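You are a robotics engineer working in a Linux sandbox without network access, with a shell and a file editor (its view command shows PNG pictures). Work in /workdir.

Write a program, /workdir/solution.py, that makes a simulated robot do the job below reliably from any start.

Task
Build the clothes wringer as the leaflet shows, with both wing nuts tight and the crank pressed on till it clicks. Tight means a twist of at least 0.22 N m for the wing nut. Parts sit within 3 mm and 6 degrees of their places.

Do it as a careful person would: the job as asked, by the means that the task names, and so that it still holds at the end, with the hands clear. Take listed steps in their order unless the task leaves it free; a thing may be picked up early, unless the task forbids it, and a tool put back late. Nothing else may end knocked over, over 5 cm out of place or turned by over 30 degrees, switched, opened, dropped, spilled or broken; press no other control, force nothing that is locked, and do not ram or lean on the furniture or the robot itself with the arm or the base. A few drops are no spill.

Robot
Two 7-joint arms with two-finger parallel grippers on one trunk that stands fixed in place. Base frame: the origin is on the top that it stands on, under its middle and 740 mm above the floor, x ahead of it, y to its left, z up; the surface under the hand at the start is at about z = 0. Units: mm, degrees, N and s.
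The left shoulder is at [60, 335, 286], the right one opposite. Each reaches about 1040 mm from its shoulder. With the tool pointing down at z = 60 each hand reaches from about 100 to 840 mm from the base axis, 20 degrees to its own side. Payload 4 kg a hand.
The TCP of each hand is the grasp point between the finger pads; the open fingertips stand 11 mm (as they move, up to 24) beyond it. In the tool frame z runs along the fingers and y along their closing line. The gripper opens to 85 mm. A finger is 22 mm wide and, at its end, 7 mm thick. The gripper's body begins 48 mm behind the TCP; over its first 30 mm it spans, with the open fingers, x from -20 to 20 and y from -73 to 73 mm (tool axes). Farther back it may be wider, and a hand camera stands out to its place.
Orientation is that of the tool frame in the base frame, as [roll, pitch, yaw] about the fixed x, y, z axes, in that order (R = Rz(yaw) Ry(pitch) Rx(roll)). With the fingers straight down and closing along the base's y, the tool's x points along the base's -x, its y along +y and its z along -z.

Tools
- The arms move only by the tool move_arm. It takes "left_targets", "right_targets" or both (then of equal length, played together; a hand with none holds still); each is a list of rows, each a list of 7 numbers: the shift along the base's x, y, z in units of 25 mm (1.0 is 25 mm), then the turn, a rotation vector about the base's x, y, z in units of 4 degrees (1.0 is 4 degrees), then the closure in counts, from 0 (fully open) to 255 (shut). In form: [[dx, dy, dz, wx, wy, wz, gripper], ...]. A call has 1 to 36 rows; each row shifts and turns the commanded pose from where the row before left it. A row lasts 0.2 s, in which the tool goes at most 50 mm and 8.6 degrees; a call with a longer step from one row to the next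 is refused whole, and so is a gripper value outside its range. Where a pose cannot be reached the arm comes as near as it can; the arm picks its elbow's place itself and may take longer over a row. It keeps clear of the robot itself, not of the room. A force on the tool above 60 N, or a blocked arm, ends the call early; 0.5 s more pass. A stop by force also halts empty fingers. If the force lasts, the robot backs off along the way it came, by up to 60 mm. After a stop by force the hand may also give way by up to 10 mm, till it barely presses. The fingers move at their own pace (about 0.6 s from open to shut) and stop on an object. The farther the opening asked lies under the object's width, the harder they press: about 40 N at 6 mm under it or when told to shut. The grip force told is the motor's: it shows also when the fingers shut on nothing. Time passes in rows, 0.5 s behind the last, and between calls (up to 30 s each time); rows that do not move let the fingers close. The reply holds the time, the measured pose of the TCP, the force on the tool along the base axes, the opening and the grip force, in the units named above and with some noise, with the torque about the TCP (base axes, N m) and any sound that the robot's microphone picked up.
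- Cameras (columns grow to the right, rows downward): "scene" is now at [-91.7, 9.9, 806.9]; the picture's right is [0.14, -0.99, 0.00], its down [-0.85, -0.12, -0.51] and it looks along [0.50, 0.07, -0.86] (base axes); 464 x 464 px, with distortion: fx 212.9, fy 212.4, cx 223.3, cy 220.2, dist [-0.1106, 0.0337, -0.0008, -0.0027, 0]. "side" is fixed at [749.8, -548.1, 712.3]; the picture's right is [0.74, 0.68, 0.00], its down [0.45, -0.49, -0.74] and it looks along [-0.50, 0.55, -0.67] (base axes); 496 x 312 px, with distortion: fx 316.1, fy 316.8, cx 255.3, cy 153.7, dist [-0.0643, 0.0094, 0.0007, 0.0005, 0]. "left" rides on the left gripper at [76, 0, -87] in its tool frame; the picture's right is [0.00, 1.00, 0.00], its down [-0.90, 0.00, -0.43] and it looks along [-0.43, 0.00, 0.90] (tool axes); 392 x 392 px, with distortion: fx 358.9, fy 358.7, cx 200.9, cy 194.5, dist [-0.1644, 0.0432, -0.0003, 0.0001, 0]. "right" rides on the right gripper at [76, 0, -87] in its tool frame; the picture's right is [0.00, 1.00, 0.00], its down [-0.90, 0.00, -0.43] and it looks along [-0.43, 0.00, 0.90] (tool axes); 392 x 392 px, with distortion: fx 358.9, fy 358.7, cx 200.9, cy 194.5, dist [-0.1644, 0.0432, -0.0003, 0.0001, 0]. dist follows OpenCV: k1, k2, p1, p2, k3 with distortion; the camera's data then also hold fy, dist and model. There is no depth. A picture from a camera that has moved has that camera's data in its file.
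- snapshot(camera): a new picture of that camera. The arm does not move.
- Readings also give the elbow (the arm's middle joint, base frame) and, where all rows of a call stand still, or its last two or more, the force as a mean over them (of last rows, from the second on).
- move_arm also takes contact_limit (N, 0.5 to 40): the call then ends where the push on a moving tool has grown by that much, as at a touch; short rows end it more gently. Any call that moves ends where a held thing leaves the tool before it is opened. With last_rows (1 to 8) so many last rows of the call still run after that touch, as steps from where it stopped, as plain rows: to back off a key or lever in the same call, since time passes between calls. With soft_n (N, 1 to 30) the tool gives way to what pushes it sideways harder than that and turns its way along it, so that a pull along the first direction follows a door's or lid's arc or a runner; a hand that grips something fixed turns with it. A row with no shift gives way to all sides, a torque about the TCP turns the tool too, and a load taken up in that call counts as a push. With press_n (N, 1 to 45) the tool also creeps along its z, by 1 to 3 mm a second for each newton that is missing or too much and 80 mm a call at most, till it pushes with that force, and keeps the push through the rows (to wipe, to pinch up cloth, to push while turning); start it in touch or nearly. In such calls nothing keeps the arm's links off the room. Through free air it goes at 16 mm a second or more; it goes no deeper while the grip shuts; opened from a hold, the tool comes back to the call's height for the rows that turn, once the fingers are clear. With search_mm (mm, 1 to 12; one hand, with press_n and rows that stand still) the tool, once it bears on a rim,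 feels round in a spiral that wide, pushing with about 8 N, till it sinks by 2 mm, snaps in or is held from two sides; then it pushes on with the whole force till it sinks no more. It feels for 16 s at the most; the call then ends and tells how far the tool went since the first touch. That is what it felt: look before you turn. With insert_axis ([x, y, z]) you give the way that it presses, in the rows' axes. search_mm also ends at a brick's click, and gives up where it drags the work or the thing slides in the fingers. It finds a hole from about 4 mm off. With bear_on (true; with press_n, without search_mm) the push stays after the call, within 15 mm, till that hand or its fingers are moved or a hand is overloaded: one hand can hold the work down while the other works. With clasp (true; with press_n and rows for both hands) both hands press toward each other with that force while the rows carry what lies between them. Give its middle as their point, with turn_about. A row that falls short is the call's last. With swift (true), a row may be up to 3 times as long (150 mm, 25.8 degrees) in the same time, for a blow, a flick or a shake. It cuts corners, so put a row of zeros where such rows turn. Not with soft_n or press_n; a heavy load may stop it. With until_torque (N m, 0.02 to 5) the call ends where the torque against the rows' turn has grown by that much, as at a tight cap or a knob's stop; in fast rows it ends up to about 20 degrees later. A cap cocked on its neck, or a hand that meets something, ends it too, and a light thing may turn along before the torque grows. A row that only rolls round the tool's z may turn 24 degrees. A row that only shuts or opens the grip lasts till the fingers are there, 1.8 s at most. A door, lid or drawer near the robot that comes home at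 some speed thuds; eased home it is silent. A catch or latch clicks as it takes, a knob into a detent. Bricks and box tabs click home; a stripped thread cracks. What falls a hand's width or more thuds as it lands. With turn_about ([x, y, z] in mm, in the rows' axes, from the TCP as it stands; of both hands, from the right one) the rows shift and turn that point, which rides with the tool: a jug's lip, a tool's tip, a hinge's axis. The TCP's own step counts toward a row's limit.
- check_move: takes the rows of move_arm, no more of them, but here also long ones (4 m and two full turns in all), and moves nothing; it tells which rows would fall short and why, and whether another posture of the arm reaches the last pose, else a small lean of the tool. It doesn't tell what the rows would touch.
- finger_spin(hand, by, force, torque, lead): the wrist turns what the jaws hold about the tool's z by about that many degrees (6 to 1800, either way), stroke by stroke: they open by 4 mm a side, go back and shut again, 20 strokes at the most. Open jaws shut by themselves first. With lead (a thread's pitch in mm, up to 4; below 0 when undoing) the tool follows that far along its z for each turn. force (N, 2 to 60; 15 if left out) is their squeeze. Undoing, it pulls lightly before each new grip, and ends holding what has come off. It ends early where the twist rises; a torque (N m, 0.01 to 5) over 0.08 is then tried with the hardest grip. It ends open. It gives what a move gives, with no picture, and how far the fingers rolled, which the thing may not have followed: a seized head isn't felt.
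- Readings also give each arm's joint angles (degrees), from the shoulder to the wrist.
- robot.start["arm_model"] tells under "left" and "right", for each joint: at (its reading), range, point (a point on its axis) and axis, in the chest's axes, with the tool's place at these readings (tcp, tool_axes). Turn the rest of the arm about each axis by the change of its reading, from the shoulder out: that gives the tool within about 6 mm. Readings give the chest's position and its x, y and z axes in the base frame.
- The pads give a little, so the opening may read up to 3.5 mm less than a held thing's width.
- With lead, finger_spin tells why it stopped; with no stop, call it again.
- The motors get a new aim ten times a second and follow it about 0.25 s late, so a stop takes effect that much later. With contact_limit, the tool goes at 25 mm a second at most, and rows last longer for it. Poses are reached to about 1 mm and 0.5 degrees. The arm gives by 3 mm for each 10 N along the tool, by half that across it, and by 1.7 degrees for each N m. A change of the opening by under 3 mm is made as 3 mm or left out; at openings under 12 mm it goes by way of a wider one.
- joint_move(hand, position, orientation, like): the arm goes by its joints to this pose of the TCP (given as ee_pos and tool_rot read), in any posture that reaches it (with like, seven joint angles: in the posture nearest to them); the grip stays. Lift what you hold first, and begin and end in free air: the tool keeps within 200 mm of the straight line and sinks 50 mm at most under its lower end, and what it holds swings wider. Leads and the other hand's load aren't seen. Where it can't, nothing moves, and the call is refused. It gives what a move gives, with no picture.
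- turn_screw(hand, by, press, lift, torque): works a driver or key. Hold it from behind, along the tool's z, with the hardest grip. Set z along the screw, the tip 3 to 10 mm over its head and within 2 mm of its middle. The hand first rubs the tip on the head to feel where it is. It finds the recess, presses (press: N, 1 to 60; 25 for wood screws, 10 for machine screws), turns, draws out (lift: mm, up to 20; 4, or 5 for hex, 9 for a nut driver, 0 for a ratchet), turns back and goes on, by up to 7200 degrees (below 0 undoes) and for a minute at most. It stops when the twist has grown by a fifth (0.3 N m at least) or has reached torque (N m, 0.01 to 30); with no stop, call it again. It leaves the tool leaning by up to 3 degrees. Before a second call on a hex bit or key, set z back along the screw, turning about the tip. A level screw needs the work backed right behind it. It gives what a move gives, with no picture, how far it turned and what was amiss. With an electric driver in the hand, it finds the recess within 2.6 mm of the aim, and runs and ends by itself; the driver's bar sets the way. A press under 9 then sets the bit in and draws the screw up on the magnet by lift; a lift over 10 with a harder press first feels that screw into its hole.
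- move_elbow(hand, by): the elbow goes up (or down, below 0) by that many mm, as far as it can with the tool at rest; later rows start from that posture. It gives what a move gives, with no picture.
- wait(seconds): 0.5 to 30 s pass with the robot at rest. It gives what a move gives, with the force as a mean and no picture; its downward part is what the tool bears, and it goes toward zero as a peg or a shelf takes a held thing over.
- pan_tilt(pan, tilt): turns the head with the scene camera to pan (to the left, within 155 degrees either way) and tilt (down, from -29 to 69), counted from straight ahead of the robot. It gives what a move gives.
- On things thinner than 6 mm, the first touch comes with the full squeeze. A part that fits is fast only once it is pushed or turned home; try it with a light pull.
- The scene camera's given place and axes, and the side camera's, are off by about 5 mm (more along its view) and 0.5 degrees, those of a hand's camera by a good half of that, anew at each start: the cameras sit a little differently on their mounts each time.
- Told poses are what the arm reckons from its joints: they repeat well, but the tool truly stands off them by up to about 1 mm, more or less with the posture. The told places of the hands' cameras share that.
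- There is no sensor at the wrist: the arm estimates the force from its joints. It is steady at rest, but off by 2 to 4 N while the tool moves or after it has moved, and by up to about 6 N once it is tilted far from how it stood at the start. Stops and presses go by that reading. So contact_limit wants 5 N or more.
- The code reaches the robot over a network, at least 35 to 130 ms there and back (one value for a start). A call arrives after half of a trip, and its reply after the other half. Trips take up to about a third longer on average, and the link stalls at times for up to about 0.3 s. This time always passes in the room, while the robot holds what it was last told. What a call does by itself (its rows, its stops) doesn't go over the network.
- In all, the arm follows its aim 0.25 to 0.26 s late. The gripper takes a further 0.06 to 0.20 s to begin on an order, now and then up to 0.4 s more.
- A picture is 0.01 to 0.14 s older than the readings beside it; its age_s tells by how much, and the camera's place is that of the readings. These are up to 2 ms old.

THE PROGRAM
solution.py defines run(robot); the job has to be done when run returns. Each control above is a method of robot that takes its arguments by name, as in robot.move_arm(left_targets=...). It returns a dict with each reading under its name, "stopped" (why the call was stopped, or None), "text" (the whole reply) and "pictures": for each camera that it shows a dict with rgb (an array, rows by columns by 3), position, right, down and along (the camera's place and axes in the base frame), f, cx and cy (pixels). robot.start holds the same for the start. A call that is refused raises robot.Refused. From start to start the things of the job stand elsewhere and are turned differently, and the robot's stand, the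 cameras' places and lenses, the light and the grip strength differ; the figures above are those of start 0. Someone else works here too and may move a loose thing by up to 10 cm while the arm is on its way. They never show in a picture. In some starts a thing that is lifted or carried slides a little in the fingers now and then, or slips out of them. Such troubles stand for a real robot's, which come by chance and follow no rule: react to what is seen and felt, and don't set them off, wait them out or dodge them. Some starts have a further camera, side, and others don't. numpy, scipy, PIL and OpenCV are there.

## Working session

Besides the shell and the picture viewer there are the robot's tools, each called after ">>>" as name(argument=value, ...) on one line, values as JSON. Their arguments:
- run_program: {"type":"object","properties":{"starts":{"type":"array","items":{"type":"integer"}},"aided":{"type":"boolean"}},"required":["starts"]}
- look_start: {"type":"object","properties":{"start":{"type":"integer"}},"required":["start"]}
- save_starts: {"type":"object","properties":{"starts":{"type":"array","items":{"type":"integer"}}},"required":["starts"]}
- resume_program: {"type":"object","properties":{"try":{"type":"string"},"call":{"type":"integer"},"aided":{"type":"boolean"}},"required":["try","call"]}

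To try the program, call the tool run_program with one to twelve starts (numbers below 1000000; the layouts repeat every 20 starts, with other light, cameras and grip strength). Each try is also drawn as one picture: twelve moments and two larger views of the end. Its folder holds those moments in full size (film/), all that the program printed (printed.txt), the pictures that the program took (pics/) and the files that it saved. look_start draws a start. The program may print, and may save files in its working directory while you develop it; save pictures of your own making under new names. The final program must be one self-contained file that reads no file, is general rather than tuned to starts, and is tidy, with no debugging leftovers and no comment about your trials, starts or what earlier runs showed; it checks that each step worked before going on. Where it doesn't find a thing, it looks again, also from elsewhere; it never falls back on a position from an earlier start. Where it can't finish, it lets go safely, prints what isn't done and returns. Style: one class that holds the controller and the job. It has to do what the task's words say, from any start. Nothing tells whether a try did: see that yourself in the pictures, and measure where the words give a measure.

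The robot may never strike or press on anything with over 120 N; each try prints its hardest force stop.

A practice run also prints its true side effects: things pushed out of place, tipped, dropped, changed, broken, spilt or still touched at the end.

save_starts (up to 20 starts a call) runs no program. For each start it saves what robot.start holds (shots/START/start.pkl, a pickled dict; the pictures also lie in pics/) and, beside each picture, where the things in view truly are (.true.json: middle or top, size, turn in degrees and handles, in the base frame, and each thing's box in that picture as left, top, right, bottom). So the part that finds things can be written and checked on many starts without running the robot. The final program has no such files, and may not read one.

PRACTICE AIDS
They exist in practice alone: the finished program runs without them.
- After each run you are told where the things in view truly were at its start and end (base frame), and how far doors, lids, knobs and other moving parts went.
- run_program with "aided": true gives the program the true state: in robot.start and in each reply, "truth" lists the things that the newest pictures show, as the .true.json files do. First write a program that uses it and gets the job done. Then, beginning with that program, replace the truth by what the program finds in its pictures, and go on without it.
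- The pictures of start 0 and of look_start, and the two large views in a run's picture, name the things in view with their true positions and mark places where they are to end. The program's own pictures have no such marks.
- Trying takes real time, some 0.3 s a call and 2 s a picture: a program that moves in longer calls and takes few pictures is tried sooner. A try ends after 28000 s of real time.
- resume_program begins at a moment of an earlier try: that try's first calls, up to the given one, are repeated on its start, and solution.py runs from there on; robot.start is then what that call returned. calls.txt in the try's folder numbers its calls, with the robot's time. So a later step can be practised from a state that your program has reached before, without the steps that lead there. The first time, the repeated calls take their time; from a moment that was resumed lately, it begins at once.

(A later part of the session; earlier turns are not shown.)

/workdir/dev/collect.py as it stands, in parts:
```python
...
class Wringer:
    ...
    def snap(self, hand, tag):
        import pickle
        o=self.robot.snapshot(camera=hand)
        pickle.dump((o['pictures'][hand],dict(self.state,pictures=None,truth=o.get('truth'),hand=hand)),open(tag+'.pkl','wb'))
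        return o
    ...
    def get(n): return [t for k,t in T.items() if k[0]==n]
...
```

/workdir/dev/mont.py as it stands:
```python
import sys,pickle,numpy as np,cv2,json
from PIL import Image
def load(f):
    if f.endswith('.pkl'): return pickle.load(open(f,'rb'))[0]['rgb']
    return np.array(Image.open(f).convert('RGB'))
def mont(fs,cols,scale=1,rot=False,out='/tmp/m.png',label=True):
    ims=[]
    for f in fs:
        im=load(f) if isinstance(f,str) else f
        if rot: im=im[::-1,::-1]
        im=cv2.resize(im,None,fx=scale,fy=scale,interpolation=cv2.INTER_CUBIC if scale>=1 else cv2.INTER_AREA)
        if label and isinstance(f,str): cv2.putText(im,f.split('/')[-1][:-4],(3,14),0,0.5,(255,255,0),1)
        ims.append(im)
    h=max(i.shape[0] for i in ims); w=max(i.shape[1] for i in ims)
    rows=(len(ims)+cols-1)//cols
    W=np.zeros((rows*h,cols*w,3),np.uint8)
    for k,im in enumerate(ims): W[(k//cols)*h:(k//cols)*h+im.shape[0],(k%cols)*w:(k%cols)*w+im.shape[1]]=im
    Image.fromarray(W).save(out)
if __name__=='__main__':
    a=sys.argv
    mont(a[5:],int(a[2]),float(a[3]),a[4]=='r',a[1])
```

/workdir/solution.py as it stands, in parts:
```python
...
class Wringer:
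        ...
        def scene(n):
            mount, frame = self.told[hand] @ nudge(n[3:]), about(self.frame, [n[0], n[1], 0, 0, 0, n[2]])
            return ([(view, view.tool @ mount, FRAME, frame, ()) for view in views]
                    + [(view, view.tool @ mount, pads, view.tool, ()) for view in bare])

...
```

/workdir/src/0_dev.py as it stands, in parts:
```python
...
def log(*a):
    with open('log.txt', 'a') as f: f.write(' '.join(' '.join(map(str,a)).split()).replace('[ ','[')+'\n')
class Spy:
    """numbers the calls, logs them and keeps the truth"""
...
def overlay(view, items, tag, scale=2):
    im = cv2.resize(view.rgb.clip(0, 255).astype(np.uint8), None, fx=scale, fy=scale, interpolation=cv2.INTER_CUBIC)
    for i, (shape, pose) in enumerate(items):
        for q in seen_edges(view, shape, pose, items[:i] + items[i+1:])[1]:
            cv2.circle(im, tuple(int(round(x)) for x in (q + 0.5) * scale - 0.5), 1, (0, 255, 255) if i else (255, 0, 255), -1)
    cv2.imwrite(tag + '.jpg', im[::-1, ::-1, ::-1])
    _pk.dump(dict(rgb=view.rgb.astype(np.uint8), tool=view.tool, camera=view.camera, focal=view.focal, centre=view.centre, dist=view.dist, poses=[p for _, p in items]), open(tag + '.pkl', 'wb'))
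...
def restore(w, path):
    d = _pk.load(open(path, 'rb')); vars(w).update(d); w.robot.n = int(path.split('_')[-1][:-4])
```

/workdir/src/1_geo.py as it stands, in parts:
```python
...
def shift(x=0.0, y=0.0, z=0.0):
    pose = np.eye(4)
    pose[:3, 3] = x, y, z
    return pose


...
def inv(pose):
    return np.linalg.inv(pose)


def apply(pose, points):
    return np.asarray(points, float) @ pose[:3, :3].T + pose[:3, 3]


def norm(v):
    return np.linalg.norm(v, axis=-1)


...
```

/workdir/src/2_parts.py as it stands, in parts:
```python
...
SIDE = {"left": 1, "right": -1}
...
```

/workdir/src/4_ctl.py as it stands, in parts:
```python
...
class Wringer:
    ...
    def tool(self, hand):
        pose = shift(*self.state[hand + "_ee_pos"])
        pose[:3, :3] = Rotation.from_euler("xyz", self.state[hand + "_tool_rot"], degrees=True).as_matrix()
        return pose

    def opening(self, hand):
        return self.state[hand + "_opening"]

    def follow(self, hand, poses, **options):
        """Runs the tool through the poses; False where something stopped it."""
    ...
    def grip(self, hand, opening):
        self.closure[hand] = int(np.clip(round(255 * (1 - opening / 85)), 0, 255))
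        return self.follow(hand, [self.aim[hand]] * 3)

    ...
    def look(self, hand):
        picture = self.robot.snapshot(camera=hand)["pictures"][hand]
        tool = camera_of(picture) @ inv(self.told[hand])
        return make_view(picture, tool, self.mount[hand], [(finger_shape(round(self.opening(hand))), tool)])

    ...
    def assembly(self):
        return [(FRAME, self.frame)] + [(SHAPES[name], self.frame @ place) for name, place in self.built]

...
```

>>> resume_program(try="019_start3", call=414, aided=true)

```text
start 3: the program ran to its end; ended at 778 s after 24 calls; force stops 0; side effects: none; picture: runs/021_start3/film.png
truly, at the start (base frame, mm): wringer frame middle [343.0, 42.0, 101.0], turned -97.0 degrees; drip pan middle [280.0, 293.0, 15.0], turned 0.0 degrees; bearing block middle [187.0, -205.0, 15.0], turned -90.0 degrees; pressure block middle [317.0, -191.0, 18.0], turned -95.0 degrees; bearing block middle [249.0, -205.0, 15.0], turned -90.0 degrees; pressure block middle [373.0, -205.0, 18.0], turned -90.0 degrees; crank roller middle [280.0, 441.0, 24.0], turned -90.0 degrees; top roller middle [265.0, 371.0, 24.0], turned -90.0 degrees; leaf spring middle [280.0, -269.0, 13.0], turned 0.0 degrees; top bar middle [280.0, -351.0, 12.0], turned 0.0 degrees; wing nut middle [197.0, 155.0, 16.0], turned -3.0 degrees; wing nut middle [156.0, 70.0, 13.0], turned 175.0 degrees; wringer crank middle [188.0, -14.0, 17.0], turned -4.0 degrees; wringer leaflet middle [535.0, -220.0, 133.0], turned -90.0 degrees; roller tray middle [280.0, 365.0, 7.0], turned -90.0 degrees; wringer tray middle [280.0, -285.0, 7.0], turned -90.0 degrees
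truly, at the end (base frame, mm): wringer frame middle [343.0, 42.0, 101.0], turned -97.0 degrees; drip pan middle [344.0, 41.0, 26.0], turned 82.0 degrees; bearing block middle [331.0, -51.0, 56.0], turned -97.0 degrees; pressure block middle [331.0, -52.0, 132.0], turned -97.0 degrees; pressure block middle [356.0, 137.0, 132.0], turned -97.0 degrees; crank roller middle [341.0, 27.0, 73.0], turned 173.0 degrees; top roller middle [344.0, 44.0, 112.0], turned 173.0 degrees; leaf spring middle [343.0, 42.0, 154.0], turned 82.0 degrees; top bar middle [344.0, 43.0, 174.0], turned -97.0 degrees; wing nut middle [349.0, -55.0, 194.0], turned -112.0 degrees; wing nut middle [149.0, 69.0, 13.0], turned 177.0 degrees; wringer crank middle [346.0, -120.0, 73.0], turned -7.0 degrees; crank tray middle [184.0, 55.0, 8.0], turned -93.0 degrees; wringer tray middle [280.0, -285.0, 7.0], turned -90.0 degrees; wringer leaflet middle [535.0, -220.0, 133.0], turned -90.0 degrees
```

```bash
cd /workdir; cat runs/021_start3/log.txt | cut -c1-900;  python3 dev/mont.py /tmp/m.png 4 0.6 n runs/021_start3/[abc].jpg
```

```text
#416 t750/5 3 l [325.8 -90.8 87.9] [178.2 22.8 -97.8] F [-1.9 -0.74 3.79] T [-0.03 -0.36 -0.05] o 23.7 38.9 j [-11 69 19 80 23]
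#417 t751/9 3 l [325.8 -90.3 87.9] [178.2 22.5 -97.8] F [-1.96 -2.26 3.79] T [-0.2 -0.36 0.02] o 23.7 38.5 j [-11 70 19 79 23]
1 [134.72 -1.55 89.34] [2.43 -1.6 3.6 ]
#418 t752/12 3 l [325.9 -90. 88.1] [178.3 22.3 -97.7] F [-1.62 -4.08 3.21] T [-0.23 -0.34 0.06] o 23.7 38.5 j [-11 70 19 79 23]
2 [134.41 -1.49 89.54] [4.28 -1.16 3.1 ]
#419 t754/15 3 l [325.9 -89.9 88.1] [178.2 22.2 -97.8] F [-2.29 -6.05 2.66] T [-0.21 -0.33 0.08] o 23.7 39.4 j [-11 70 19 79 23]
3 [134.31 -1.51 89.54] [6.26 -1.61 2.7 ]
#420 t755/18 3 l [325.7 -89.8 88.3] [178.3 22.1 -97.8] F [-1.73 -9.74 1.89] T [-0.14 -0.33 0.11] o 23.7 38.9 j [-11 70 19 79 23]
4 [134.24 -1.72 89.74] [10.05 -0.51 2. ]
#421 t756/22 3 l [325.6 -89.7 88.4] [178.4 22.1 -97.8] F [-1.25 -11.72 1.34] T [-0.14 -0.36 0.1 ] o 23.7 39.4 j [-11 71 19 78 23]
5 [134.15 -1.83 89.84] [11.87 0.22 1.4 ]
#422 t757/26 3 l [325.6 -89.5 88.6] [178.4 21.8 -97.9] F [-1.66 -14.94 0.61] T [-0.17 -0.36 0.07] o 23.7 38.7 j [-11 71 19 78 23]
6 [133.96 -1.86 90.04] [15.21 0.15 0.6 ]
#423 t758/30 3 l [325.6 -89.6 88.7] [178.4 21.7 -98. ] F [-1.21 -16.83 0.1 ] T [-0.21 -0.36 0.07] o 23.7 38.3 j [-11 71 19 78 23]
7 [134.06 -1.84 90.14] [16.83 0.87 0.2 ]
#424 t760/33 3 l [325.6 -89.5 88.8] [178.5 21.6 -98. ] F [-0.8 -18.37 -0.35] T [-0.22 -0.37 0.05] o 23.7 38.9 j [-11 71 19 78 23]
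8 [133.96 -1.86 90.24] [18.45 1.58 -0.4 ]
#425 t761/37 3 l [326.3 -88.3 88.7] [178.5 21.2 -98. ] F [-0.56 -19.96 -2.52] T [-0.28 -0.32 0. ] o 23.7 38.4 j [-12 72 19 77 23] ['heard: snap']
9 [132.68 -1.32 90.14] [19.91 1.97 -2.6 ]
#426 t762/41 3 l [326.2 -88.2 88.8] [178.6 21.2 -98. ] F [0.06 -21.54 -2.92] T [-0.26 -0.33 -0.02] o 23.7 38.4 j [-12 72 19 77 23]
10 [132.59 -1.43 90.24] [21.32 2.76 -2.9 ]
#427 t763/45 3 l [326.3 -88. 88.8] [178.6 20.9 -98.1] F [-0.91 -23.63 -3.5 ] T [-0.31 -0.33 -0.01] o 23.7 38.3 j [-12 72 19 77 23]
11 [132.38 -1.35 90.24] [23.56 1.84 -3.5 ]
#428 t764/49 3 l [326.3 -87.9 88.8] [178.6 20.9 -98.2] F [-1.26 -24.2 -3.04] T [-0.24 -0.3 -0.01] o 23.7 38.8 j [-12 72 19 76 23]
12 [132.28 -1.37 90.24] [24.07 1.8 -3. ]
#429 t766/54 3 l [326.3 -87.8 88.8] [178.6 20.8 -98.2] F [-1.53 -25.18 -2.19] T [-0.11 -0.21 -0.04] o 23.7 38.7 j [-12 73 19 76 24]
13 [132.18 -1.38 90.24] [25.1 1.63 -2.2 ]
#430 t767/58 3 l [326.2 -87.8 88.8] [178.7 20.7 -98.2] F [-1.79 -25.64 -1.66] T [-0.06 -0.25 -0.03] o 23.7 38.6 j [-12 73 19 76 24]
14 [132.19 -1.48 90.24] [25.53 1.39 -1.7 ]
#431 t768/62 3 l [326.2 -87.7 88.9] [178.7 20.7 -98.3] F [-3.34 -26.35 -1.26] T [0. -0.23 -0.01] o 23.7 39.1 j [-12 73 19 76 24]
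15 [132.09 -1.49 90.34] [26.59 0.21 -1.2 ]
dict_keys(['stopped', 'text', 'time', 'left_ee_pos', 'left_tool_rot', 'left_contact_force', 'left_mean force', 'left_torque', 'left_opening', 'left_grip_force', 'left_joint angles', 'left_elbow', 'right_ee_pos', 'right_tool_rot', 'right_contact_force', 'right_mean force', 'right_torque', 'right_opening', 'right_grip_force', 'right_joint angles', 'right_elbow', "left joints allow a turn about the tool's z of", 'chest position', 'chest axes', 'head pan, tilt', 'truth', 'pictures']) ce: 0.0 right_joint angles: [57.6, -10.7, 74.6, 102.4, 10.6, 80.7, 104.7] right_elbow: [30.1, -396.1, 699.9] left joints allow a turn about the tool's z of: [180.0, -260.0] chest position: [-0.0, -0.1, 285.6] chest axes: [[1.0, 0.0, 0.0], [0.0, 1.0, 0.0], [0.0, 0.0, 1.0]] head pan, tilt: [3.2, 58.3]
#432 snap left
[{'name': 'wringer frame', 'centre': [343.0, 42.0, 101.0], 'size': [244.0, 110.0, 202.0], 'yaw': -97.0, 'tilt': 0, 'foot_top_z': [0.0, 202.0]}, {'name': 'crank roller', 'centre': [341.0, 27.0, 73.0], 'size': [40.0, 40.0, 256.0], 'yaw': 173.0, 'tilt': 90, 'foot_top_z': [50.0, 96.0]}, {'name': 'wringer crank', 'centre': [346.0, -120.0, 74.0], 'size': [72.0, 24.0, 70.0], 'yaw': -7.0, 'tilt': 90, 'foot_top_z': [60.0, 87.0]}, {'name': 'crank tray', 'centre': [184.0, 55.0, 8.0], 'size': [270.0, 100.0, 16.0], 'yaw': -93.0, 'tilt': 0, 'foot_top_z': [0.0, 16.0]}]
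#433 t771/71 11 l [326.3 -88.2 88.8] [178.3 22.4 -97.9] F [-1.8 -2.4 2.5] T [-0.18 -0.26 -0.12] o 23.7 38.8 j [-11 70 19 79 23]
#434 t773/74 3 l [326.4 -88.2 88.8] [178.2 22.4 -98. ] F [-2.56 0.71 0.34] T [0.01 -0.29 -0.04] o 39.7 0.1 j [-11 70 19 79 23]
#435 t776/78 11 l [325.9 -86.5 137.3] [178.1 22.9 -97.5] F [-1.4 0.5 0. ] T [-0.09 -0.14 0.03] o 39.7 0.1 j [-12 68 18 85 24]
#436 snap left
[{'name': 'wringer frame', 'centre': [343.0, 42.0, 101.0], 'size': [244.0, 110.0, 202.0], 'yaw': -97.0, 'tilt': 0, 'foot_top_z': [0.0, 202.0]}, {'name': 'crank roller', 'centre': [341.0, 27.0, 73.0], 'size': [40.0, 40.0, 256.0], 'yaw': 173.0, 'tilt': 90, 'foot_top_z': [50.0, 96.0]}, {'name': 'wringer crank', 'centre': [346.0, -120.0, 73.0], 'size': [72.0, 24.0, 70.0], 'yaw': -7.0, 'tilt': 90, 'foot_top_z': [61.0, 86.0]}, {'name': 'crank tray', 'centre': [184.0, 55.0, 8.0], 'size': [270.0, 100.0, 16.0], 'yaw': -93.0, 'tilt': 0, 'foot_top_z': [0.0, 16.0]}]
#437 t778/79 3 l [325.9 -86.4 136.9] [178.1 22.9 -97.5] F [-1.54 0.56 -0.02] T [-0.09 -0.14 0.04] o 85.1 0.0 j [-12 68 18 85 24]
#438 snap left
[{'name': 'wringer frame', 'centre': [343.0, 42.0, 101.0], 'size': [244.0, 110.0, 202.0], 'yaw': -97.0, 'tilt': 0, 'foot_top_z': [0.0, 202.0]}, {'name': 'crank roller', 'centre': [341.0, 27.0, 73.0], 'size': [40.0, 40.0, 256.0], 'yaw': 173.0, 'tilt': 90, 'foot_top_z': [50.0, 96.0]}, {'name': 'wringer crank', 'centre': [346.0, -120.0, 73.0], 'size': [72.0, 24.0, 70.0], 'yaw': -7.0, 'tilt': 90, 'foot_top_z': [61.0, 86.0]}, {'name': 'crank tray', 'centre': [184.0, 55.0, 8.0], 'size': [270.0, 100.0, 16.0], 'yaw': -93.0, 'tilt': 0, 'foot_top_z': [0.0, 16.0]}]
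==== KEEP pressed 438
```

View /tmp/m.png

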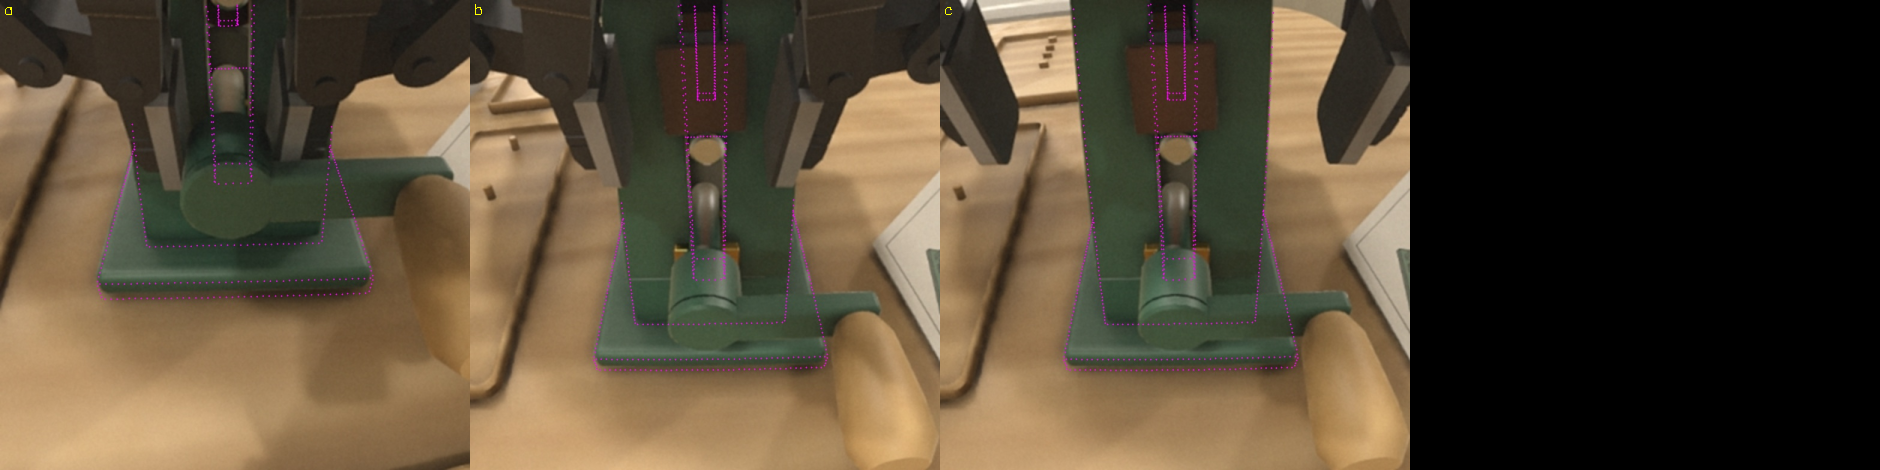

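```bash
cd /workdir
cat > src/exp4.py <<'E'

def run(robot):
    robot = Spy(robot)
    w = Wringer.__new__(Wringer); w.robot = robot; w.state = robot.r.move_arm(left_targets=[[0,0,0,0,0,0,207]])
    restore(w, '/workdir/runs/019_start3/state_414.pkl'); robot.n += 1
    hand='left'
    for h in SIDE: w.aim[h]=w.tool(h)
    R=w.frame[:3,:3]
    def rep(tag): log(tag, apply(inv(w.frame),w.tool(hand)[:3,3]), R.T@w.state['left_contact_force'])
    def see(tag):
        v=w.look(hand); overlay(v,w.assembly()[:1],tag); log([(t['name'],t['centre'],t['yaw']) for t in robot.truth if 'crank' in t['name'] or 'frame' in t['name']])
    w.grip(hand,0); T0=w.tool(hand)
    for k in range(1,16):
        g=shift(*(R[:,0]*-3*k))@T0; w.follow(hand,[g,g,g]); w.aim[hand]=g; rep(k)
        if k%3==0: see(f'a{k:02d}')
        if norm(w.state['left_contact_force'])>46 or w.opening(hand)<20: break
E
cd src; cat 1_geo.py 0_dev.py 2_parts.py 3_vis.py 4_ctl.py exp4.py > ../solution.py
```

```text
(no output)
```

>>> resume_program(try="019_start3", call=414, aided=true)

```text
start 3: the program ran to its end; ended at 769 s after 22 calls; force stops 0; side effects: wr nut0 is still touched; wr crank is still touched; picture: runs/022_start3/film.png
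truly, at the start (base frame, mm): wringer frame middle [343.0, 42.0, 101.0], turned -97.0 degrees; drip pan middle [280.0, 293.0, 15.0], turned 0.0 degrees; bearing block middle [187.0, -205.0, 15.0], turned -90.0 degrees; pressure block middle [317.0, -191.0, 18.0], turned -95.0 degrees; bearing block middle [249.0, -205.0, 15.0], turned -90.0 degrees; pressure block middle [373.0, -205.0, 18.0], turned -90.0 degrees; crank roller middle [280.0, 441.0, 24.0], turned -90.0 degrees; top roller middle [265.0, 371.0, 24.0], turned -90.0 degrees; leaf spring middle [280.0, -269.0, 13.0], turned 0.0 degrees; top bar middle [280.0, -351.0, 12.0], turned 0.0 degrees; wing nut middle [197.0, 155.0, 16.0], turned -3.0 degrees; wing nut middle [156.0, 70.0, 13.0], turned 175.0 degrees; wringer crank middle [188.0, -14.0, 17.0], turned -4.0 degrees; wringer leaflet middle [535.0, -220.0, 133.0], turned -90.0 degrees; roller tray middle [280.0, 365.0, 7.0], turned -90.0 degrees; wringer tray middle [280.0, -285.0, 7.0], turned -90.0 degrees
truly, at the end (base frame, mm): wringer frame middle [343.0, 42.0, 101.0], turned -97.0 degrees; drip pan middle [344.0, 41.0, 26.0], turned 82.0 degrees; pressure block middle [356.0, 137.0, 132.0], turned -98.0 degrees; crank roller middle [341.0, 27.0, 73.0], turned 172.0 degrees; top roller middle [344.0, 44.0, 112.0], turned 172.0 degrees; top bar middle [343.0, 43.0, 174.0], turned -97.0 degrees; wing nut middle [349.0, -54.0, 194.0], turned -112.0 degrees; wing nut middle [149.0, 69.0, 13.0], turned 177.0 degrees; wringer crank middle [345.0, -120.0, 74.0], turned -8.0 degrees; crank tray middle [184.0, 55.0, 8.0], turned -93.0 degrees; wringer tray middle [280.0, -285.0, 7.0], turned -90.0 degrees; wringer leaflet middle [535.0, -220.0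, 133.0], turned -90.0 degrees
```

```bash
cd /workdir; cat runs/022_start3/log.txt | cut -c1-300;  python3 dev/mont.py /tmp/m.png 5 0.45 n runs/022_start3/a*.jpg
```

```text
#416 t750/5 3 l [325.8 -90.8 87.9] [178.2 22.8 -97.8] F [-1.9 -0.74 3.79] T [-0.03 -0.36 -0.05] o 23.7 38.9 j [-11 69 19 80 23]
#417 t751/8 3 l [326. -90. 88.] [178.3 22.3 -97.7] F [-1.82 -4.54 3.24] T [-0.19 -0.34 0.04] o 23.7 39.3 j [-11 70 19 79 23]
1 [134.4 -1.39 89.44] [4.88 -1.08 3.1 ]
#418 t752/11 3 l [325.8 -89.8 88.2] [178.3 22.1 -97.8] F [-2.03 -9.89 1.85] T [-0.15 -0.37 0.01] o 23.7 38.5 j [-11 70 19 79 23]
2 [134.23 -1.62 89.64] [10. -0.92 1.9 ]
#419 t754/15 3 l [325.7 -89.5 88.4] [178.4 21.9 -97.9] F [-2.07 -15.04 0.69] T [-0.16 -0.38 -0.01] o 23.7 39.3 j [-11 71 19 78 23]
3 [133.94 -1.76 89.84] [15.16 -0.26 0.7 ]
#420 snap left
[('wringer frame', [343.0, 42.0, 101.0], -97.0), ('crank roller', [341.0, 27.0, 73.0], 173.0), ('wringer crank', [345.0, -121.0, 73.0], -7.0), ('crank tray', [184.0, 55.0, 8.0], -93.0)]
#421 t755/20 3 l [325.5 -89.2 88.9] [178.5 21.6 -98. ] F [-1.14 -18.16 -0.32] T [-0.21 -0.34 -0.09] o 23.7 38.4 j [-11 71 19 78 23]
4 [133.67 -1.99 90.34] [18.09 1.23 -0.3 ]
#422 t756/24 3 l [326.1 -88.2 88.8] [178.6 21.1 -98. ] F [-0.84 -21.87 -2.2 ] T [-0.42 -0.43 -0.13] o 23.7 38.9 j [-12 72 19 77 23] ['heard: snap']
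5 [132.6 -1.53 90.24] [21.74 1.91 -2.2 ]
#423 t757/28 3 l [326.1 -88. 88.8] [178.6 20.9 -98.1] F [-1.81 -24.25 -1.82] T [-0.29 -0.41 -0.18] o 23.7 39.0 j [-12 72 19 76 23]
6 [132.4 -1.55 90.24] [24.44 1.25 -1.8 ]
#424 snap left
[('wringer frame', [343.0, 42.0, 101.0], -97.0), ('crank roller', [341.0, 27.0, 73.0], 173.0), ('wringer crank', [346.0, -120.0, 74.0], -7.0), ('crank tray', [184.0, 55.0, 8.0], -93.0)]
#425 t759/33 3 l [326.1 -87.8 88.8] [178.7 20.7 -98.2] F [-2.26 -25.91 -0.4 ] T [-0.09 -0.37 -0.19] o 23.7 39.1 j [-12 73 19 76 24]
7 [132.21 -1.58 90.24] [25.99 0.94 -0.3 ]
#426 t760/37 3 l [326.1 -87.7 88.8] [178.7 20.6 -98.4] F [-4.08 -27.61 1. ] T [0.08 -0.36 -0.17] o 23.7 38.5 j [-12 73 19 76 24]
8 [132.11 -1.59 90.24] [27.8 -0.54 1. ]
#427 t761/41 3 l [326.3 -87.7 88.9] [178.8 20.4 -98.5] F [-4.53 -29.09 2.54] T [0.3 -0.32 -0.19] o 24.0 38.7 j [-12 73 19 76 24]
9 [132.08 -1.39 90.34] [29.35 -0.84 2.5 ]
#428 snap left
[('wringer frame', [343.0, 42.0, 101.0], -97.0), ('crank roller', [341.0, 27.0, 73.0], 173.0), ('wringer crank', [346.0, -120.0, 74.0], -7.0), ('crank tray', [184.0, 55.0, 8.0], -93.0)]
#429 t762/47 3 l [326.3 -87.5 88.8] [178.8 20.3 -98.6] F [-6.37 -30.72 3.94] T [0.49 -0.27 -0.2 ] o 24.0 39.0 j [-12 74 19 75 24]
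10 [131.88 -1.42 90.24] [31.38 -2.49 4.1 ]
#430 t764/51 3 l [326.4 -87.4 88.8] [178.9 20.1 -98.7] F [-6.89 -32.07 5.36] T [0.7 -0.28 -0.2 ] o 24.0 38.8 j [-12 74 19 75 24]
11 [131.77 -1.33 90.24] [32.65 -2.94 5.5 ]
#431 t765/55 3 l [326.5 -87.3 88.8] [179.1 20. -98.7] F [-8.6 -33.19 6.26] T [0.79 -0.35 -0.19] o 24.0 39.7 j [-12 74 19 75 24]
12 [131.66 -1.25 90.24] [34.05 -4.47 6.3 ]
#432 snap left
[('wringer frame', [343.0, 42.0, 101.0], -97.0), ('crank roller', [341.0, 27.0, 73.0], 173.0), ('wringer crank', [346.0, -120.0, 74.0], -7.0), ('crank tray', [184.0, 55.0, 8.0], -93.0)]
#433 t766/60 3 l [326.7 -87.2 88.8] [179.2 19.9 -98.8] F [-9.22 -34.55 7.56] T [0.95 -0.28 -0.19] o 24.0 39.1 j [-12 74 19 74 24]
13 [131.53 -1.06 90.24] [35.21 -4.82 7.5 ]
#434 t768/65 3 l [326.2 -87.2 88.7] [179.1 20.8 -98.8] F [-11.08 -36.08 8.88] T [0.31 -0.07 0.18] o 24.0 38.9 j [-12 73 20 76 23] stopped in row 3 (left hand): the arm was blocked (hand on something outside); the commanded pose is now the m ['stops so far: 1']
14 [131.6 -1.56 90.14] [0.93 -0.99 1.9 ]
#435 t769/69 3 l [326.1 -87.3 88.6] [179. 20.6 -98.9] F [-1.16 -6.79 -0.1 ] T [0.48 -0.1 0.15] o 24.0 38.7 j [-12 74 20 76 24] ['stops so far: 1']
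15 [131.71 -1.64 90.04] [6.88 -0.22 -0.3 ]
#436 snap left
[('wringer frame', [343.0, 42.0, 101.0], -97.0), ('crank roller', [341.0, 27.0, 73.0], 172.0), ('wringer crank', [345.0, -120.0, 74.0], -8.0), ('crank tray', [184.0, 55.0, 8.0], -93.0)]
```

View /tmp/m.png

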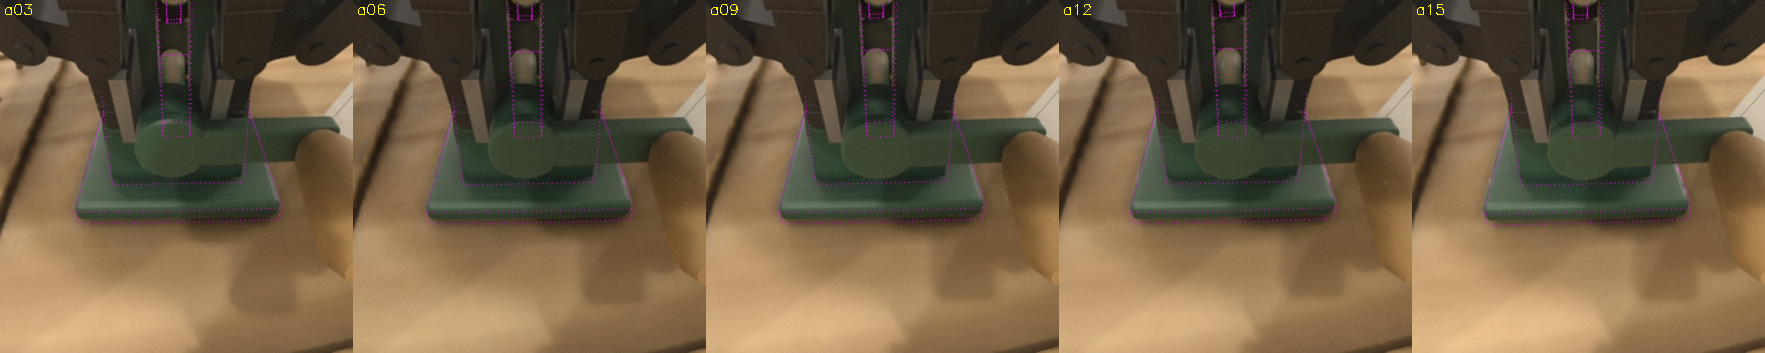

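```bash
cd /workdir; for d in runs/007_* runs/006_*; do echo $d $(stat -c '%y' $d/solution.py | cut -c12-19) $(ls -l --time-style=+%T $d/*.pkl | awk '{print $6}' | sort | sed -n '1p;$p' | tr '\n' ' ') $(tail -1 $d/calls.txt); done; python3 - <<'E'
import json,glob
seen={}
for f in glob.glob('shots/*/pics/*scene.true.json')+glob.glob('shots/*/*scene.true.json'):
    d=json.load(open(f))
    for t in (d if isinstance(d,list) else d.get('things',d)):
        seen.setdefault(t['name'],set()).add(tuple(t['size']))
print(seen)
E
ls runs/007_start12; nproc; free -g
```

```text
runs/007_start104 22:13:03 22:13:23 22:15:56 98 149.8 s move_elbow
runs/007_start12 22:13:46 22:14:04 22:16:21 102 137.0 s move_elbow
runs/007_start131 22:13:48 22:14:15 22:16:47 103 163.8 s move_elbow
runs/007_start25 22:13:05 22:13:21 22:15:53 98 144.1 s move_elbow
runs/007_start49 22:13:05 22:13:20 22:15:53 102 148.4 s move_elbow
runs/007_start77 22:13:06 22:13:29 22:15:57 103 148.8 s move_elbow
runs/006_start16 22:09:35 22:09:45 22:11:29 74 113.9 s move_arm
runs/006_start3 22:09:36 22:09:47 22:11:37 76 118.0 s move_arm
{'wringer frame': {(244.0, 110.0, 202.0)}, 'drip pan': {(150.0, 58.0, 22.0)}, 'bearing block': {(26.0, 26.0, 22.0)}, 'pressure block': {(26.0, 26.0, 28.0)}, 'crank roller': {(40.0, 40.0, 256.0)}, 'top roller': {(40.0, 40.0, 220.0)}, 'leaf spring': {(212.0, 26.0, 17.0)}, 'top bar': {(220.0, 58.0, 16.0)}, 'wing nut': {(40.0, 18.0, 23.0)}, 'wringer crank': {(72.0, 24.0, 70.0)}, 'wringer leaflet': {(420.0, 193.0, 265.0)}, 'roller tray': {(250.0, 280.0, 14.0)}, 'wringer tray': {(250.0, 280.0, 14.0)}, 'crank tray': {(270.0, 100.0, 16.0)}}
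calls.txt
film
film.png
left_c0.pkl
left_c1.pkl
left_c2.pkl
left_c3.pkl
left_crank-roller0.pkl
left_drip-pan0.pkl
left_s0.pkl
left_s1.pkl
left_top-roller0.pkl
left_wing-nut0.pkl
left_wing-nut1.pkl
log.txt
pics
printed.txt
right_bearing-block0.pkl
right_bearing-block1.pkl
right_c0.pkl
right_c1.pkl
right_c2.pkl
right_c3.pkl
right_leaf-spring0.pkl
right_pressure-block0.pkl
right_pressure-block1.pkl
right_s0.pkl
right_s1.pkl
right_top-bar0.pkl
right_wringer-crank0.pkl
solution.py
truth.json
2
               total        used        free      shared  buff/cache   available
Mem:               3           0           3           0           0           3
Swap:              0           0           0
```

```bash
cd /workdir; python3 dev/mont.py /tmp/m.png 8 0.6 r runs/006_start{3,16}/*_s[01].pkl runs/007_start*/*_s[01].pkl
```

```text
(no output)
```

View /tmp/m.png

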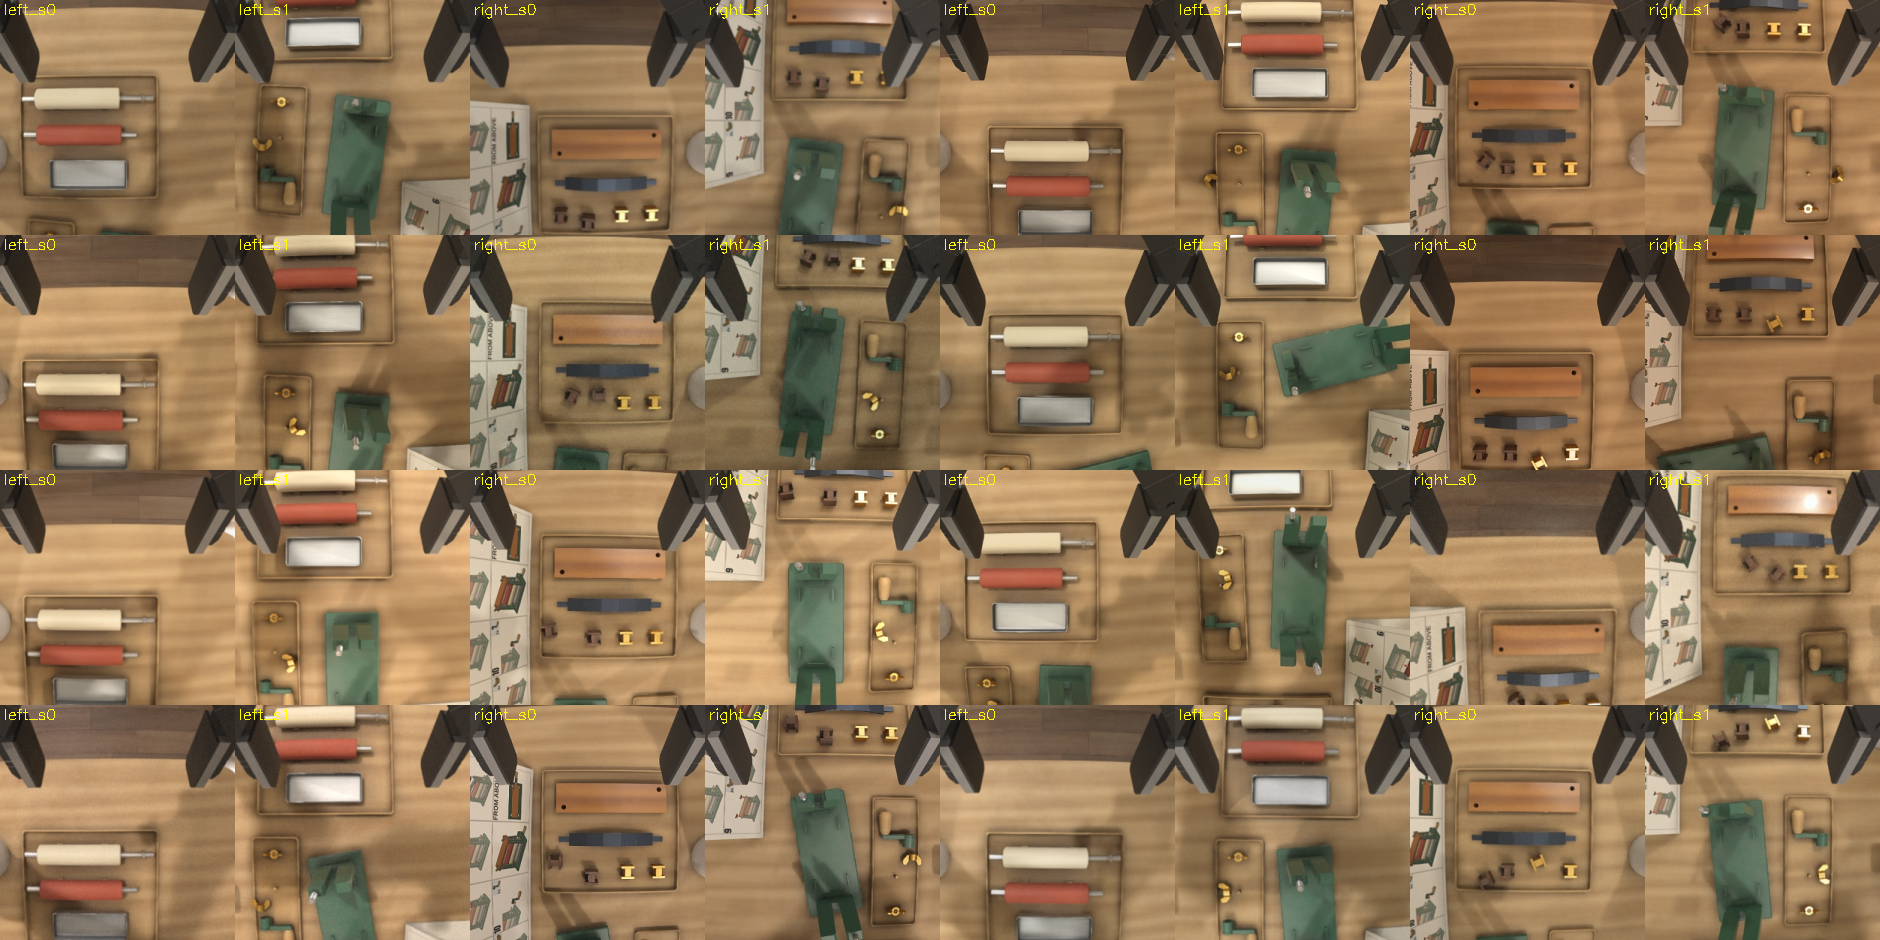

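```bash
cd /workdir; python3 dev/mont.py /tmp/m.png 4 1.2 r runs/003_start0/pics/0{03,06,08,10,12,15,17,19,21,24,26,28}_right.png
```

```text
(no output)
```

View /tmp/m.png

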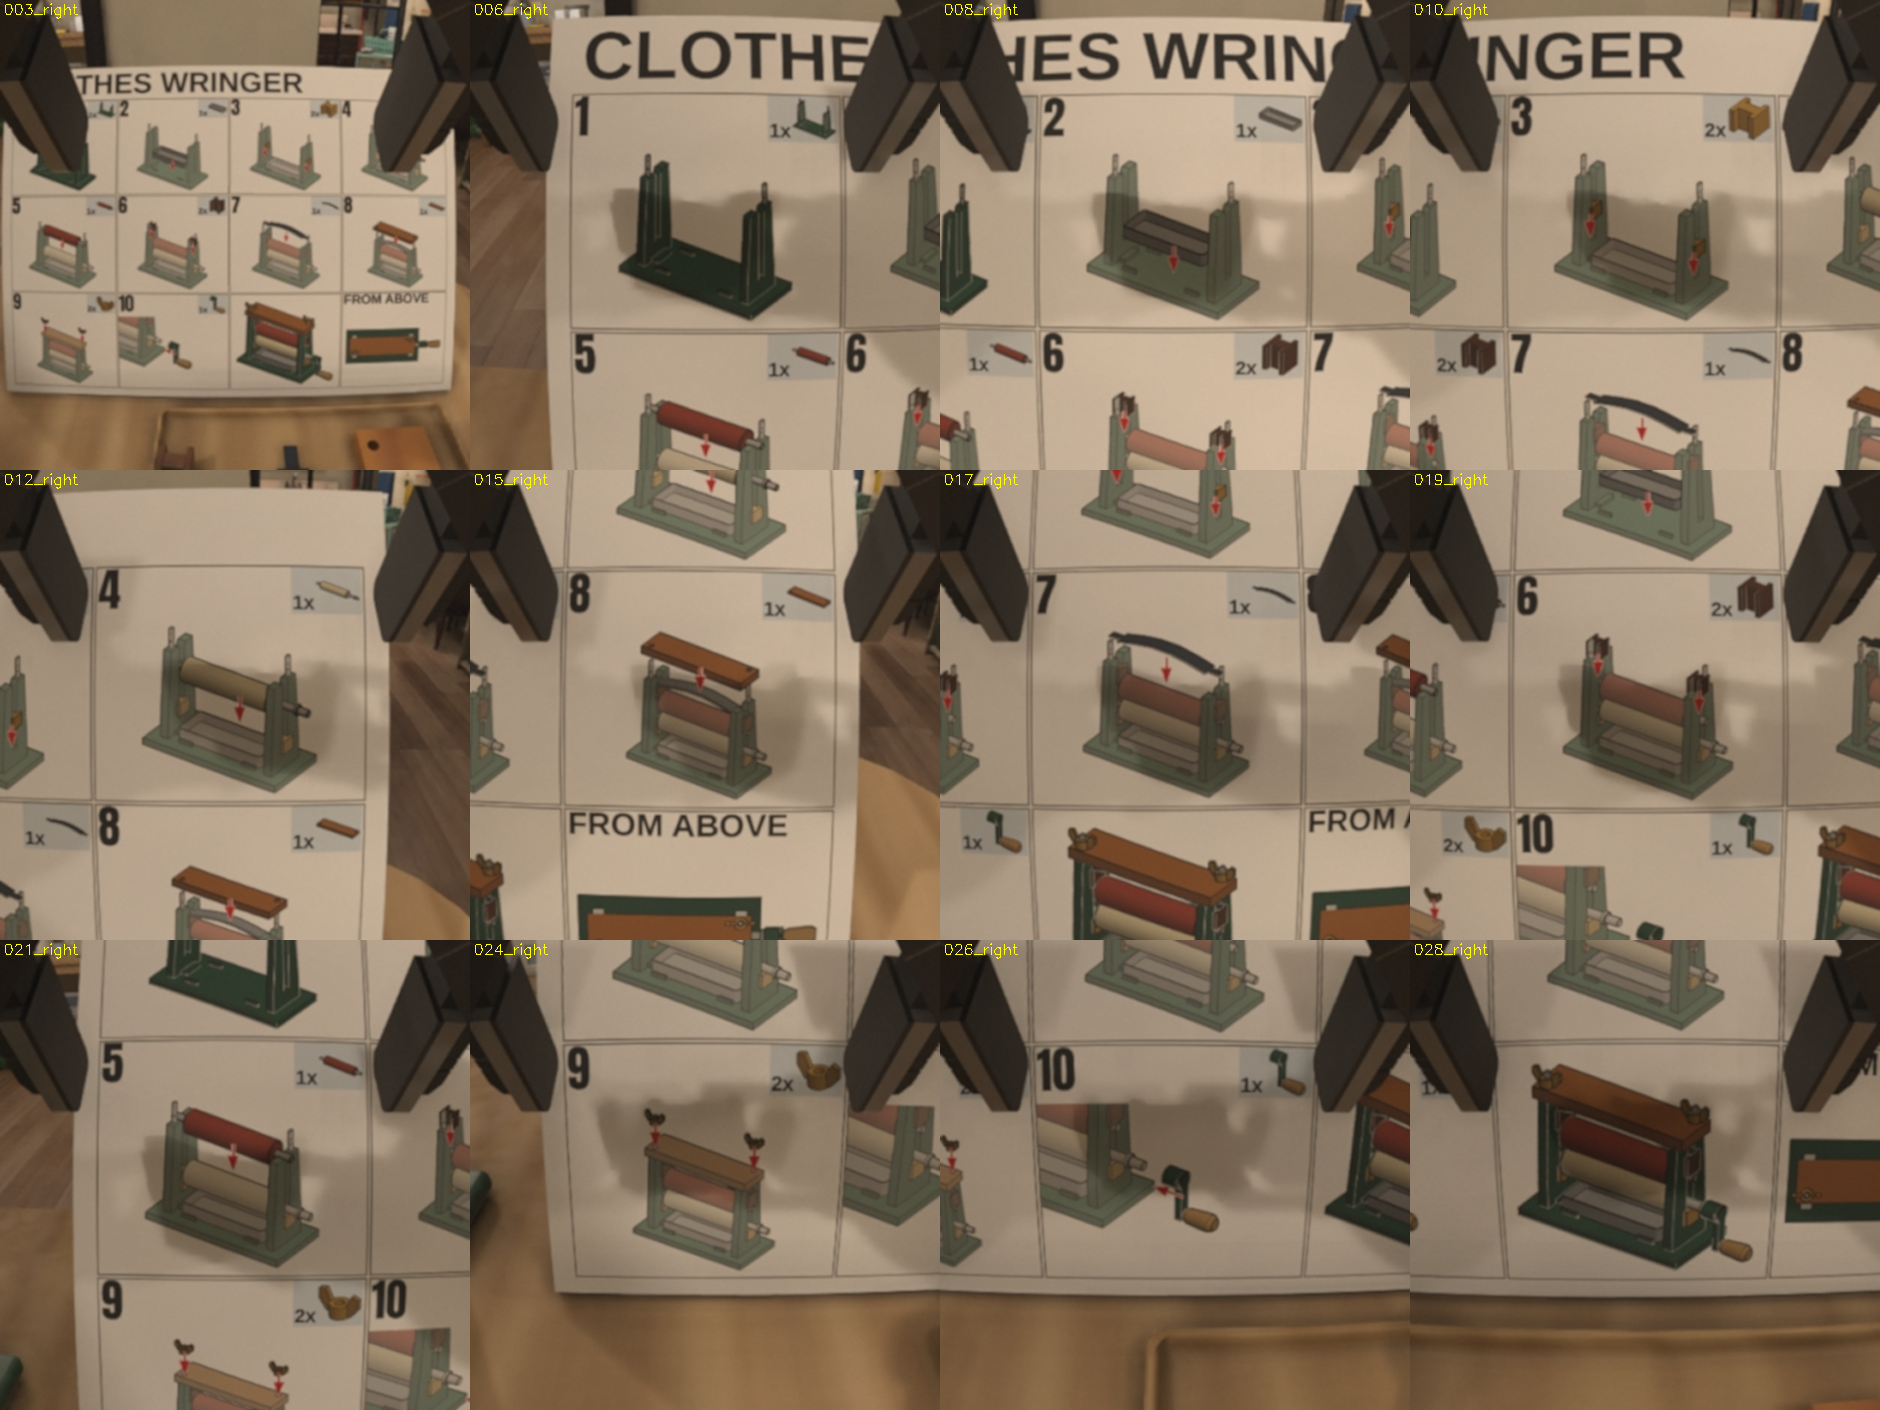

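```bash
cd /workdir; for r in 012 013 014 015 016 017; do echo "=== $r"; sed -n '/^def run(robot)/,$p' runs/${r}_start3/solution.py | tail -n +3 | cut -c1-220 | tail -22; done | head -120
```

```text
=== 012
    part = [p for p in w.loose if p.name == name and p.pose[2,2]>0.9][0]
    hand='right'; hold=grasp((0,0,5),40,90)
    pose=min([part.pose@t for t in (np.eye(4),HALF_TURN)],key=lambda p:strain(hand,p@hold.tool))
    held=w.pick(hand,name,pose,hold)
    places=[shift(95,18,202)@turn(Z,a) for a in range(0,360,10)]
    place=min(places,key=lambda p:abs(wrap(yaw_of(w.frame@p@hold.tool)-easy_yaw(hand,w.frame@p@hold.tool)-60)))
    goal = lambda z: shift(z=z) @ w.frame @ place @ inv(held)
    w.travel(hand, goal(20))
    view = w.look(hand)
    held = w.in_hand(view, shape, held)
    w.refine_frame(view, [(shape, view.tool @ held)])
    overlay(view, [(shape, view.tool @ held)] + w.assembly(), f'o{robot.n:03d}_hover')
    w.move(hand, goal(10)); w.move(hand, goal(8))
    w.move(hand, goal(-12), 1, contact_limit=6)
    log('rest at', six_of(inv(w.frame @ place) @ w.tool(hand) @ held))
    def see():
        view = w.look(hand); overlay(view, [(shape, view.tool @ held)] + w.assembly(), f'o{robot.n:03d}_see')
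        for t in robot.truth:
            if t['name'] == name and t['centre'][2]>100: log('TRUE', t, apply(inv(w.frame), t['centre']))
    see(); keep(w,'on stud')
    for i in range(2):
        w.call('finger_spin',hand,by=360,force=30,lead=2,torque=0.3); log(w.state['text'][-700:]); see()
=== 013
    w = Wringer.__new__(Wringer); w.robot = robot; w.state = robot.r.move_arm(left_targets=[[0]*7])
    restore(w, '/workdir/runs/012_start3/state_297.pkl'); robot.n += 1
    name='wing nut'; shape=SHAPES[name]; hand='right'
    def see():
        view = w.look(hand); overlay(view, w.assembly(), f'o{robot.n:03d}_see')
        for t in robot.truth:
            if t['name'] == name and t['centre'][2]>100: log('TRUE', t, apply(inv(w.frame), t['centre']))
    def roll(by,dz=0,**o):
        n=int(np.ceil(abs(by)/15)); a=w.aim[hand]
        return w.follow(hand,[a@turn(Z,by*i/n)@shift(z=dz*i/n) for i in range(1,n+1)],**o)
    for i in range(4):
        roll(60,press_n=6)
    see()
    for i in range(3): w.move(hand,shift(z=1)@w.aim[hand])
    see()
=== 014
        return view
    def roll(by,dz=0,step=20,**o):
        n=int(np.ceil(abs(by)/step)); a=w.aim[hand]
        return w.follow(hand,[a@turn(Z,by*i/n)@shift(z=dz*i/n) for i in range(1,n+1)],**o)
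    w.aim[hand]=w.tool(hand)
    nut=w.tool(hand)@inv(hold.tool)
    w.grip(hand,52); w.aim[hand]=w.tool(hand)
    roll(-180); nut=nut@HALF_TURN
    view=see(); nut=shift(*nut[:3,3])@turn(Z,heading(nut[:3,0]))
    nut=w.refine(view,shape,nut,[2,2,1,.1,.1,3]); log(nut[:3,3])
    w.move(hand,nut@hold.tool); w.move(hand,nut@hold.tool)
    for i in range(18):
        w.grip(hand,32)
        a=w.aim[hand]
        ok=roll(180,0.625,15,until_torque=0.35)
        if not ok: break
        w.grip(hand,52); w.aim[hand]=w.tool(hand)
        b=shift(z=-0.625)@a; w.follow(hand,[b@turn(Z,180-20*k) for k in range(1,10)]+[b])
        if i%4==3: see()
    see(); keep(w,'tight')
    for i in range(4): roll(2,0,1); w.call('wait',hand,seconds=1) if 0 else None
    see()
=== 015
    w = Wringer(robot)
    hand='right'
    def roll(by,dz=0,step=20,**o):
        n=int(np.ceil(abs(by)/step)); a=w.aim[hand]
        return w.follow(hand,[a@turn(Z,by*i/n)@shift(z=dz*i/n) for i in range(1,n+1)],**o)
    p=tool_at([349,-55,260],0)
    for step in (8,12,15,22.5):
        log('step',step)
        w.travel(hand,tool_at([349,-55,260],easy_yaw(hand,p)+90))
        for k in range(2):
            roll(180,0.6,step,until_torque=0.35); roll(-180,0,step)
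    log('short calls')
    w.travel(hand,tool_at([349,-55,260],easy_yaw(hand,p)+90))
    for k in (1,1,1,-1,-1,-1): roll(60*k,0,20)
    w.grip(hand,20)
    w.call('finger_spin',hand,by=500,force=30,lead=1.25,torque=0.3)
=== 016
        return view
    def roll(by,dz=0,step=12,**o):
        n=int(np.ceil(abs(by)/step)); a=w.aim[hand]
        return w.follow(hand,[a@turn(Z,by*i/n)@shift(z=dz*i/n) for i in range(1,n+1)],**o)
    w.aim[hand]=w.tool(hand)
    nut=w.tool(hand)@inv(hold.tool)
    w.grip(hand,52); w.aim[hand]=w.tool(hand)
    roll(-180); nut=nut@HALF_TURN; w.call('move_elbow',hand,by=300)
    view=see(); nut=shift(*nut[:3,3])@turn(Z,heading(nut[:3,0]))
    nut=w.refine(view,shape,nut,[2,2,1,.1,.1,3]); log(nut[:3,3])
    w.move(hand,nut@hold.tool); w.move(hand,nut@hold.tool)
    by=90+wrap(yaw_of(w.aim[hand])-easy_yaw(hand,w.aim[hand]))
    for i in range(18):
        w.grip(hand,32)
        ok=roll(by,by/360*1.25,until_torque=0.35); by=180
        if not ok: break
        w.grip(hand,52)
        roll(-180)
        if i%4==3: see()
    see(); keep(w,'tight')
    for i in range(4): roll(1,0,1)
    see()
=== 017
        view = w.look(hand); overlay(view, w.assembly(), f'o{robot.n:03d}_see')
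        for t in robot.truth:
            if t['name'] == name and t['centre'][2]>100: log('TRUE', t)
        return view
    def roll(by,dz=0,step=12,**o):
        n=int(np.ceil(abs(by)/step)); a=w.aim[hand]
        return w.follow(hand,[a@turn(Z,by*i/n)@shift(z=dz*i/n) for i in range(1,n+1)],**o)
    for i in range(30):
        by=90+wrap(yaw_of(w.aim[hand])-easy_yaw(hand,w.aim[hand]))
        ok=roll(by,by/360*1.25,until_torque=0.35)
        if not ok:
            see(); keep(w,'stop'); t0=w.state['right_torque'][2]
            for k in range(6):
                roll(2,0,1); log('slow',w.state['right_torque'][2],yaw_of(w.tool(hand)))
                if w.state['right_torque'][2]>0.8: break
            if w.state['right_torque'][2]>0.5: break
            continue
```

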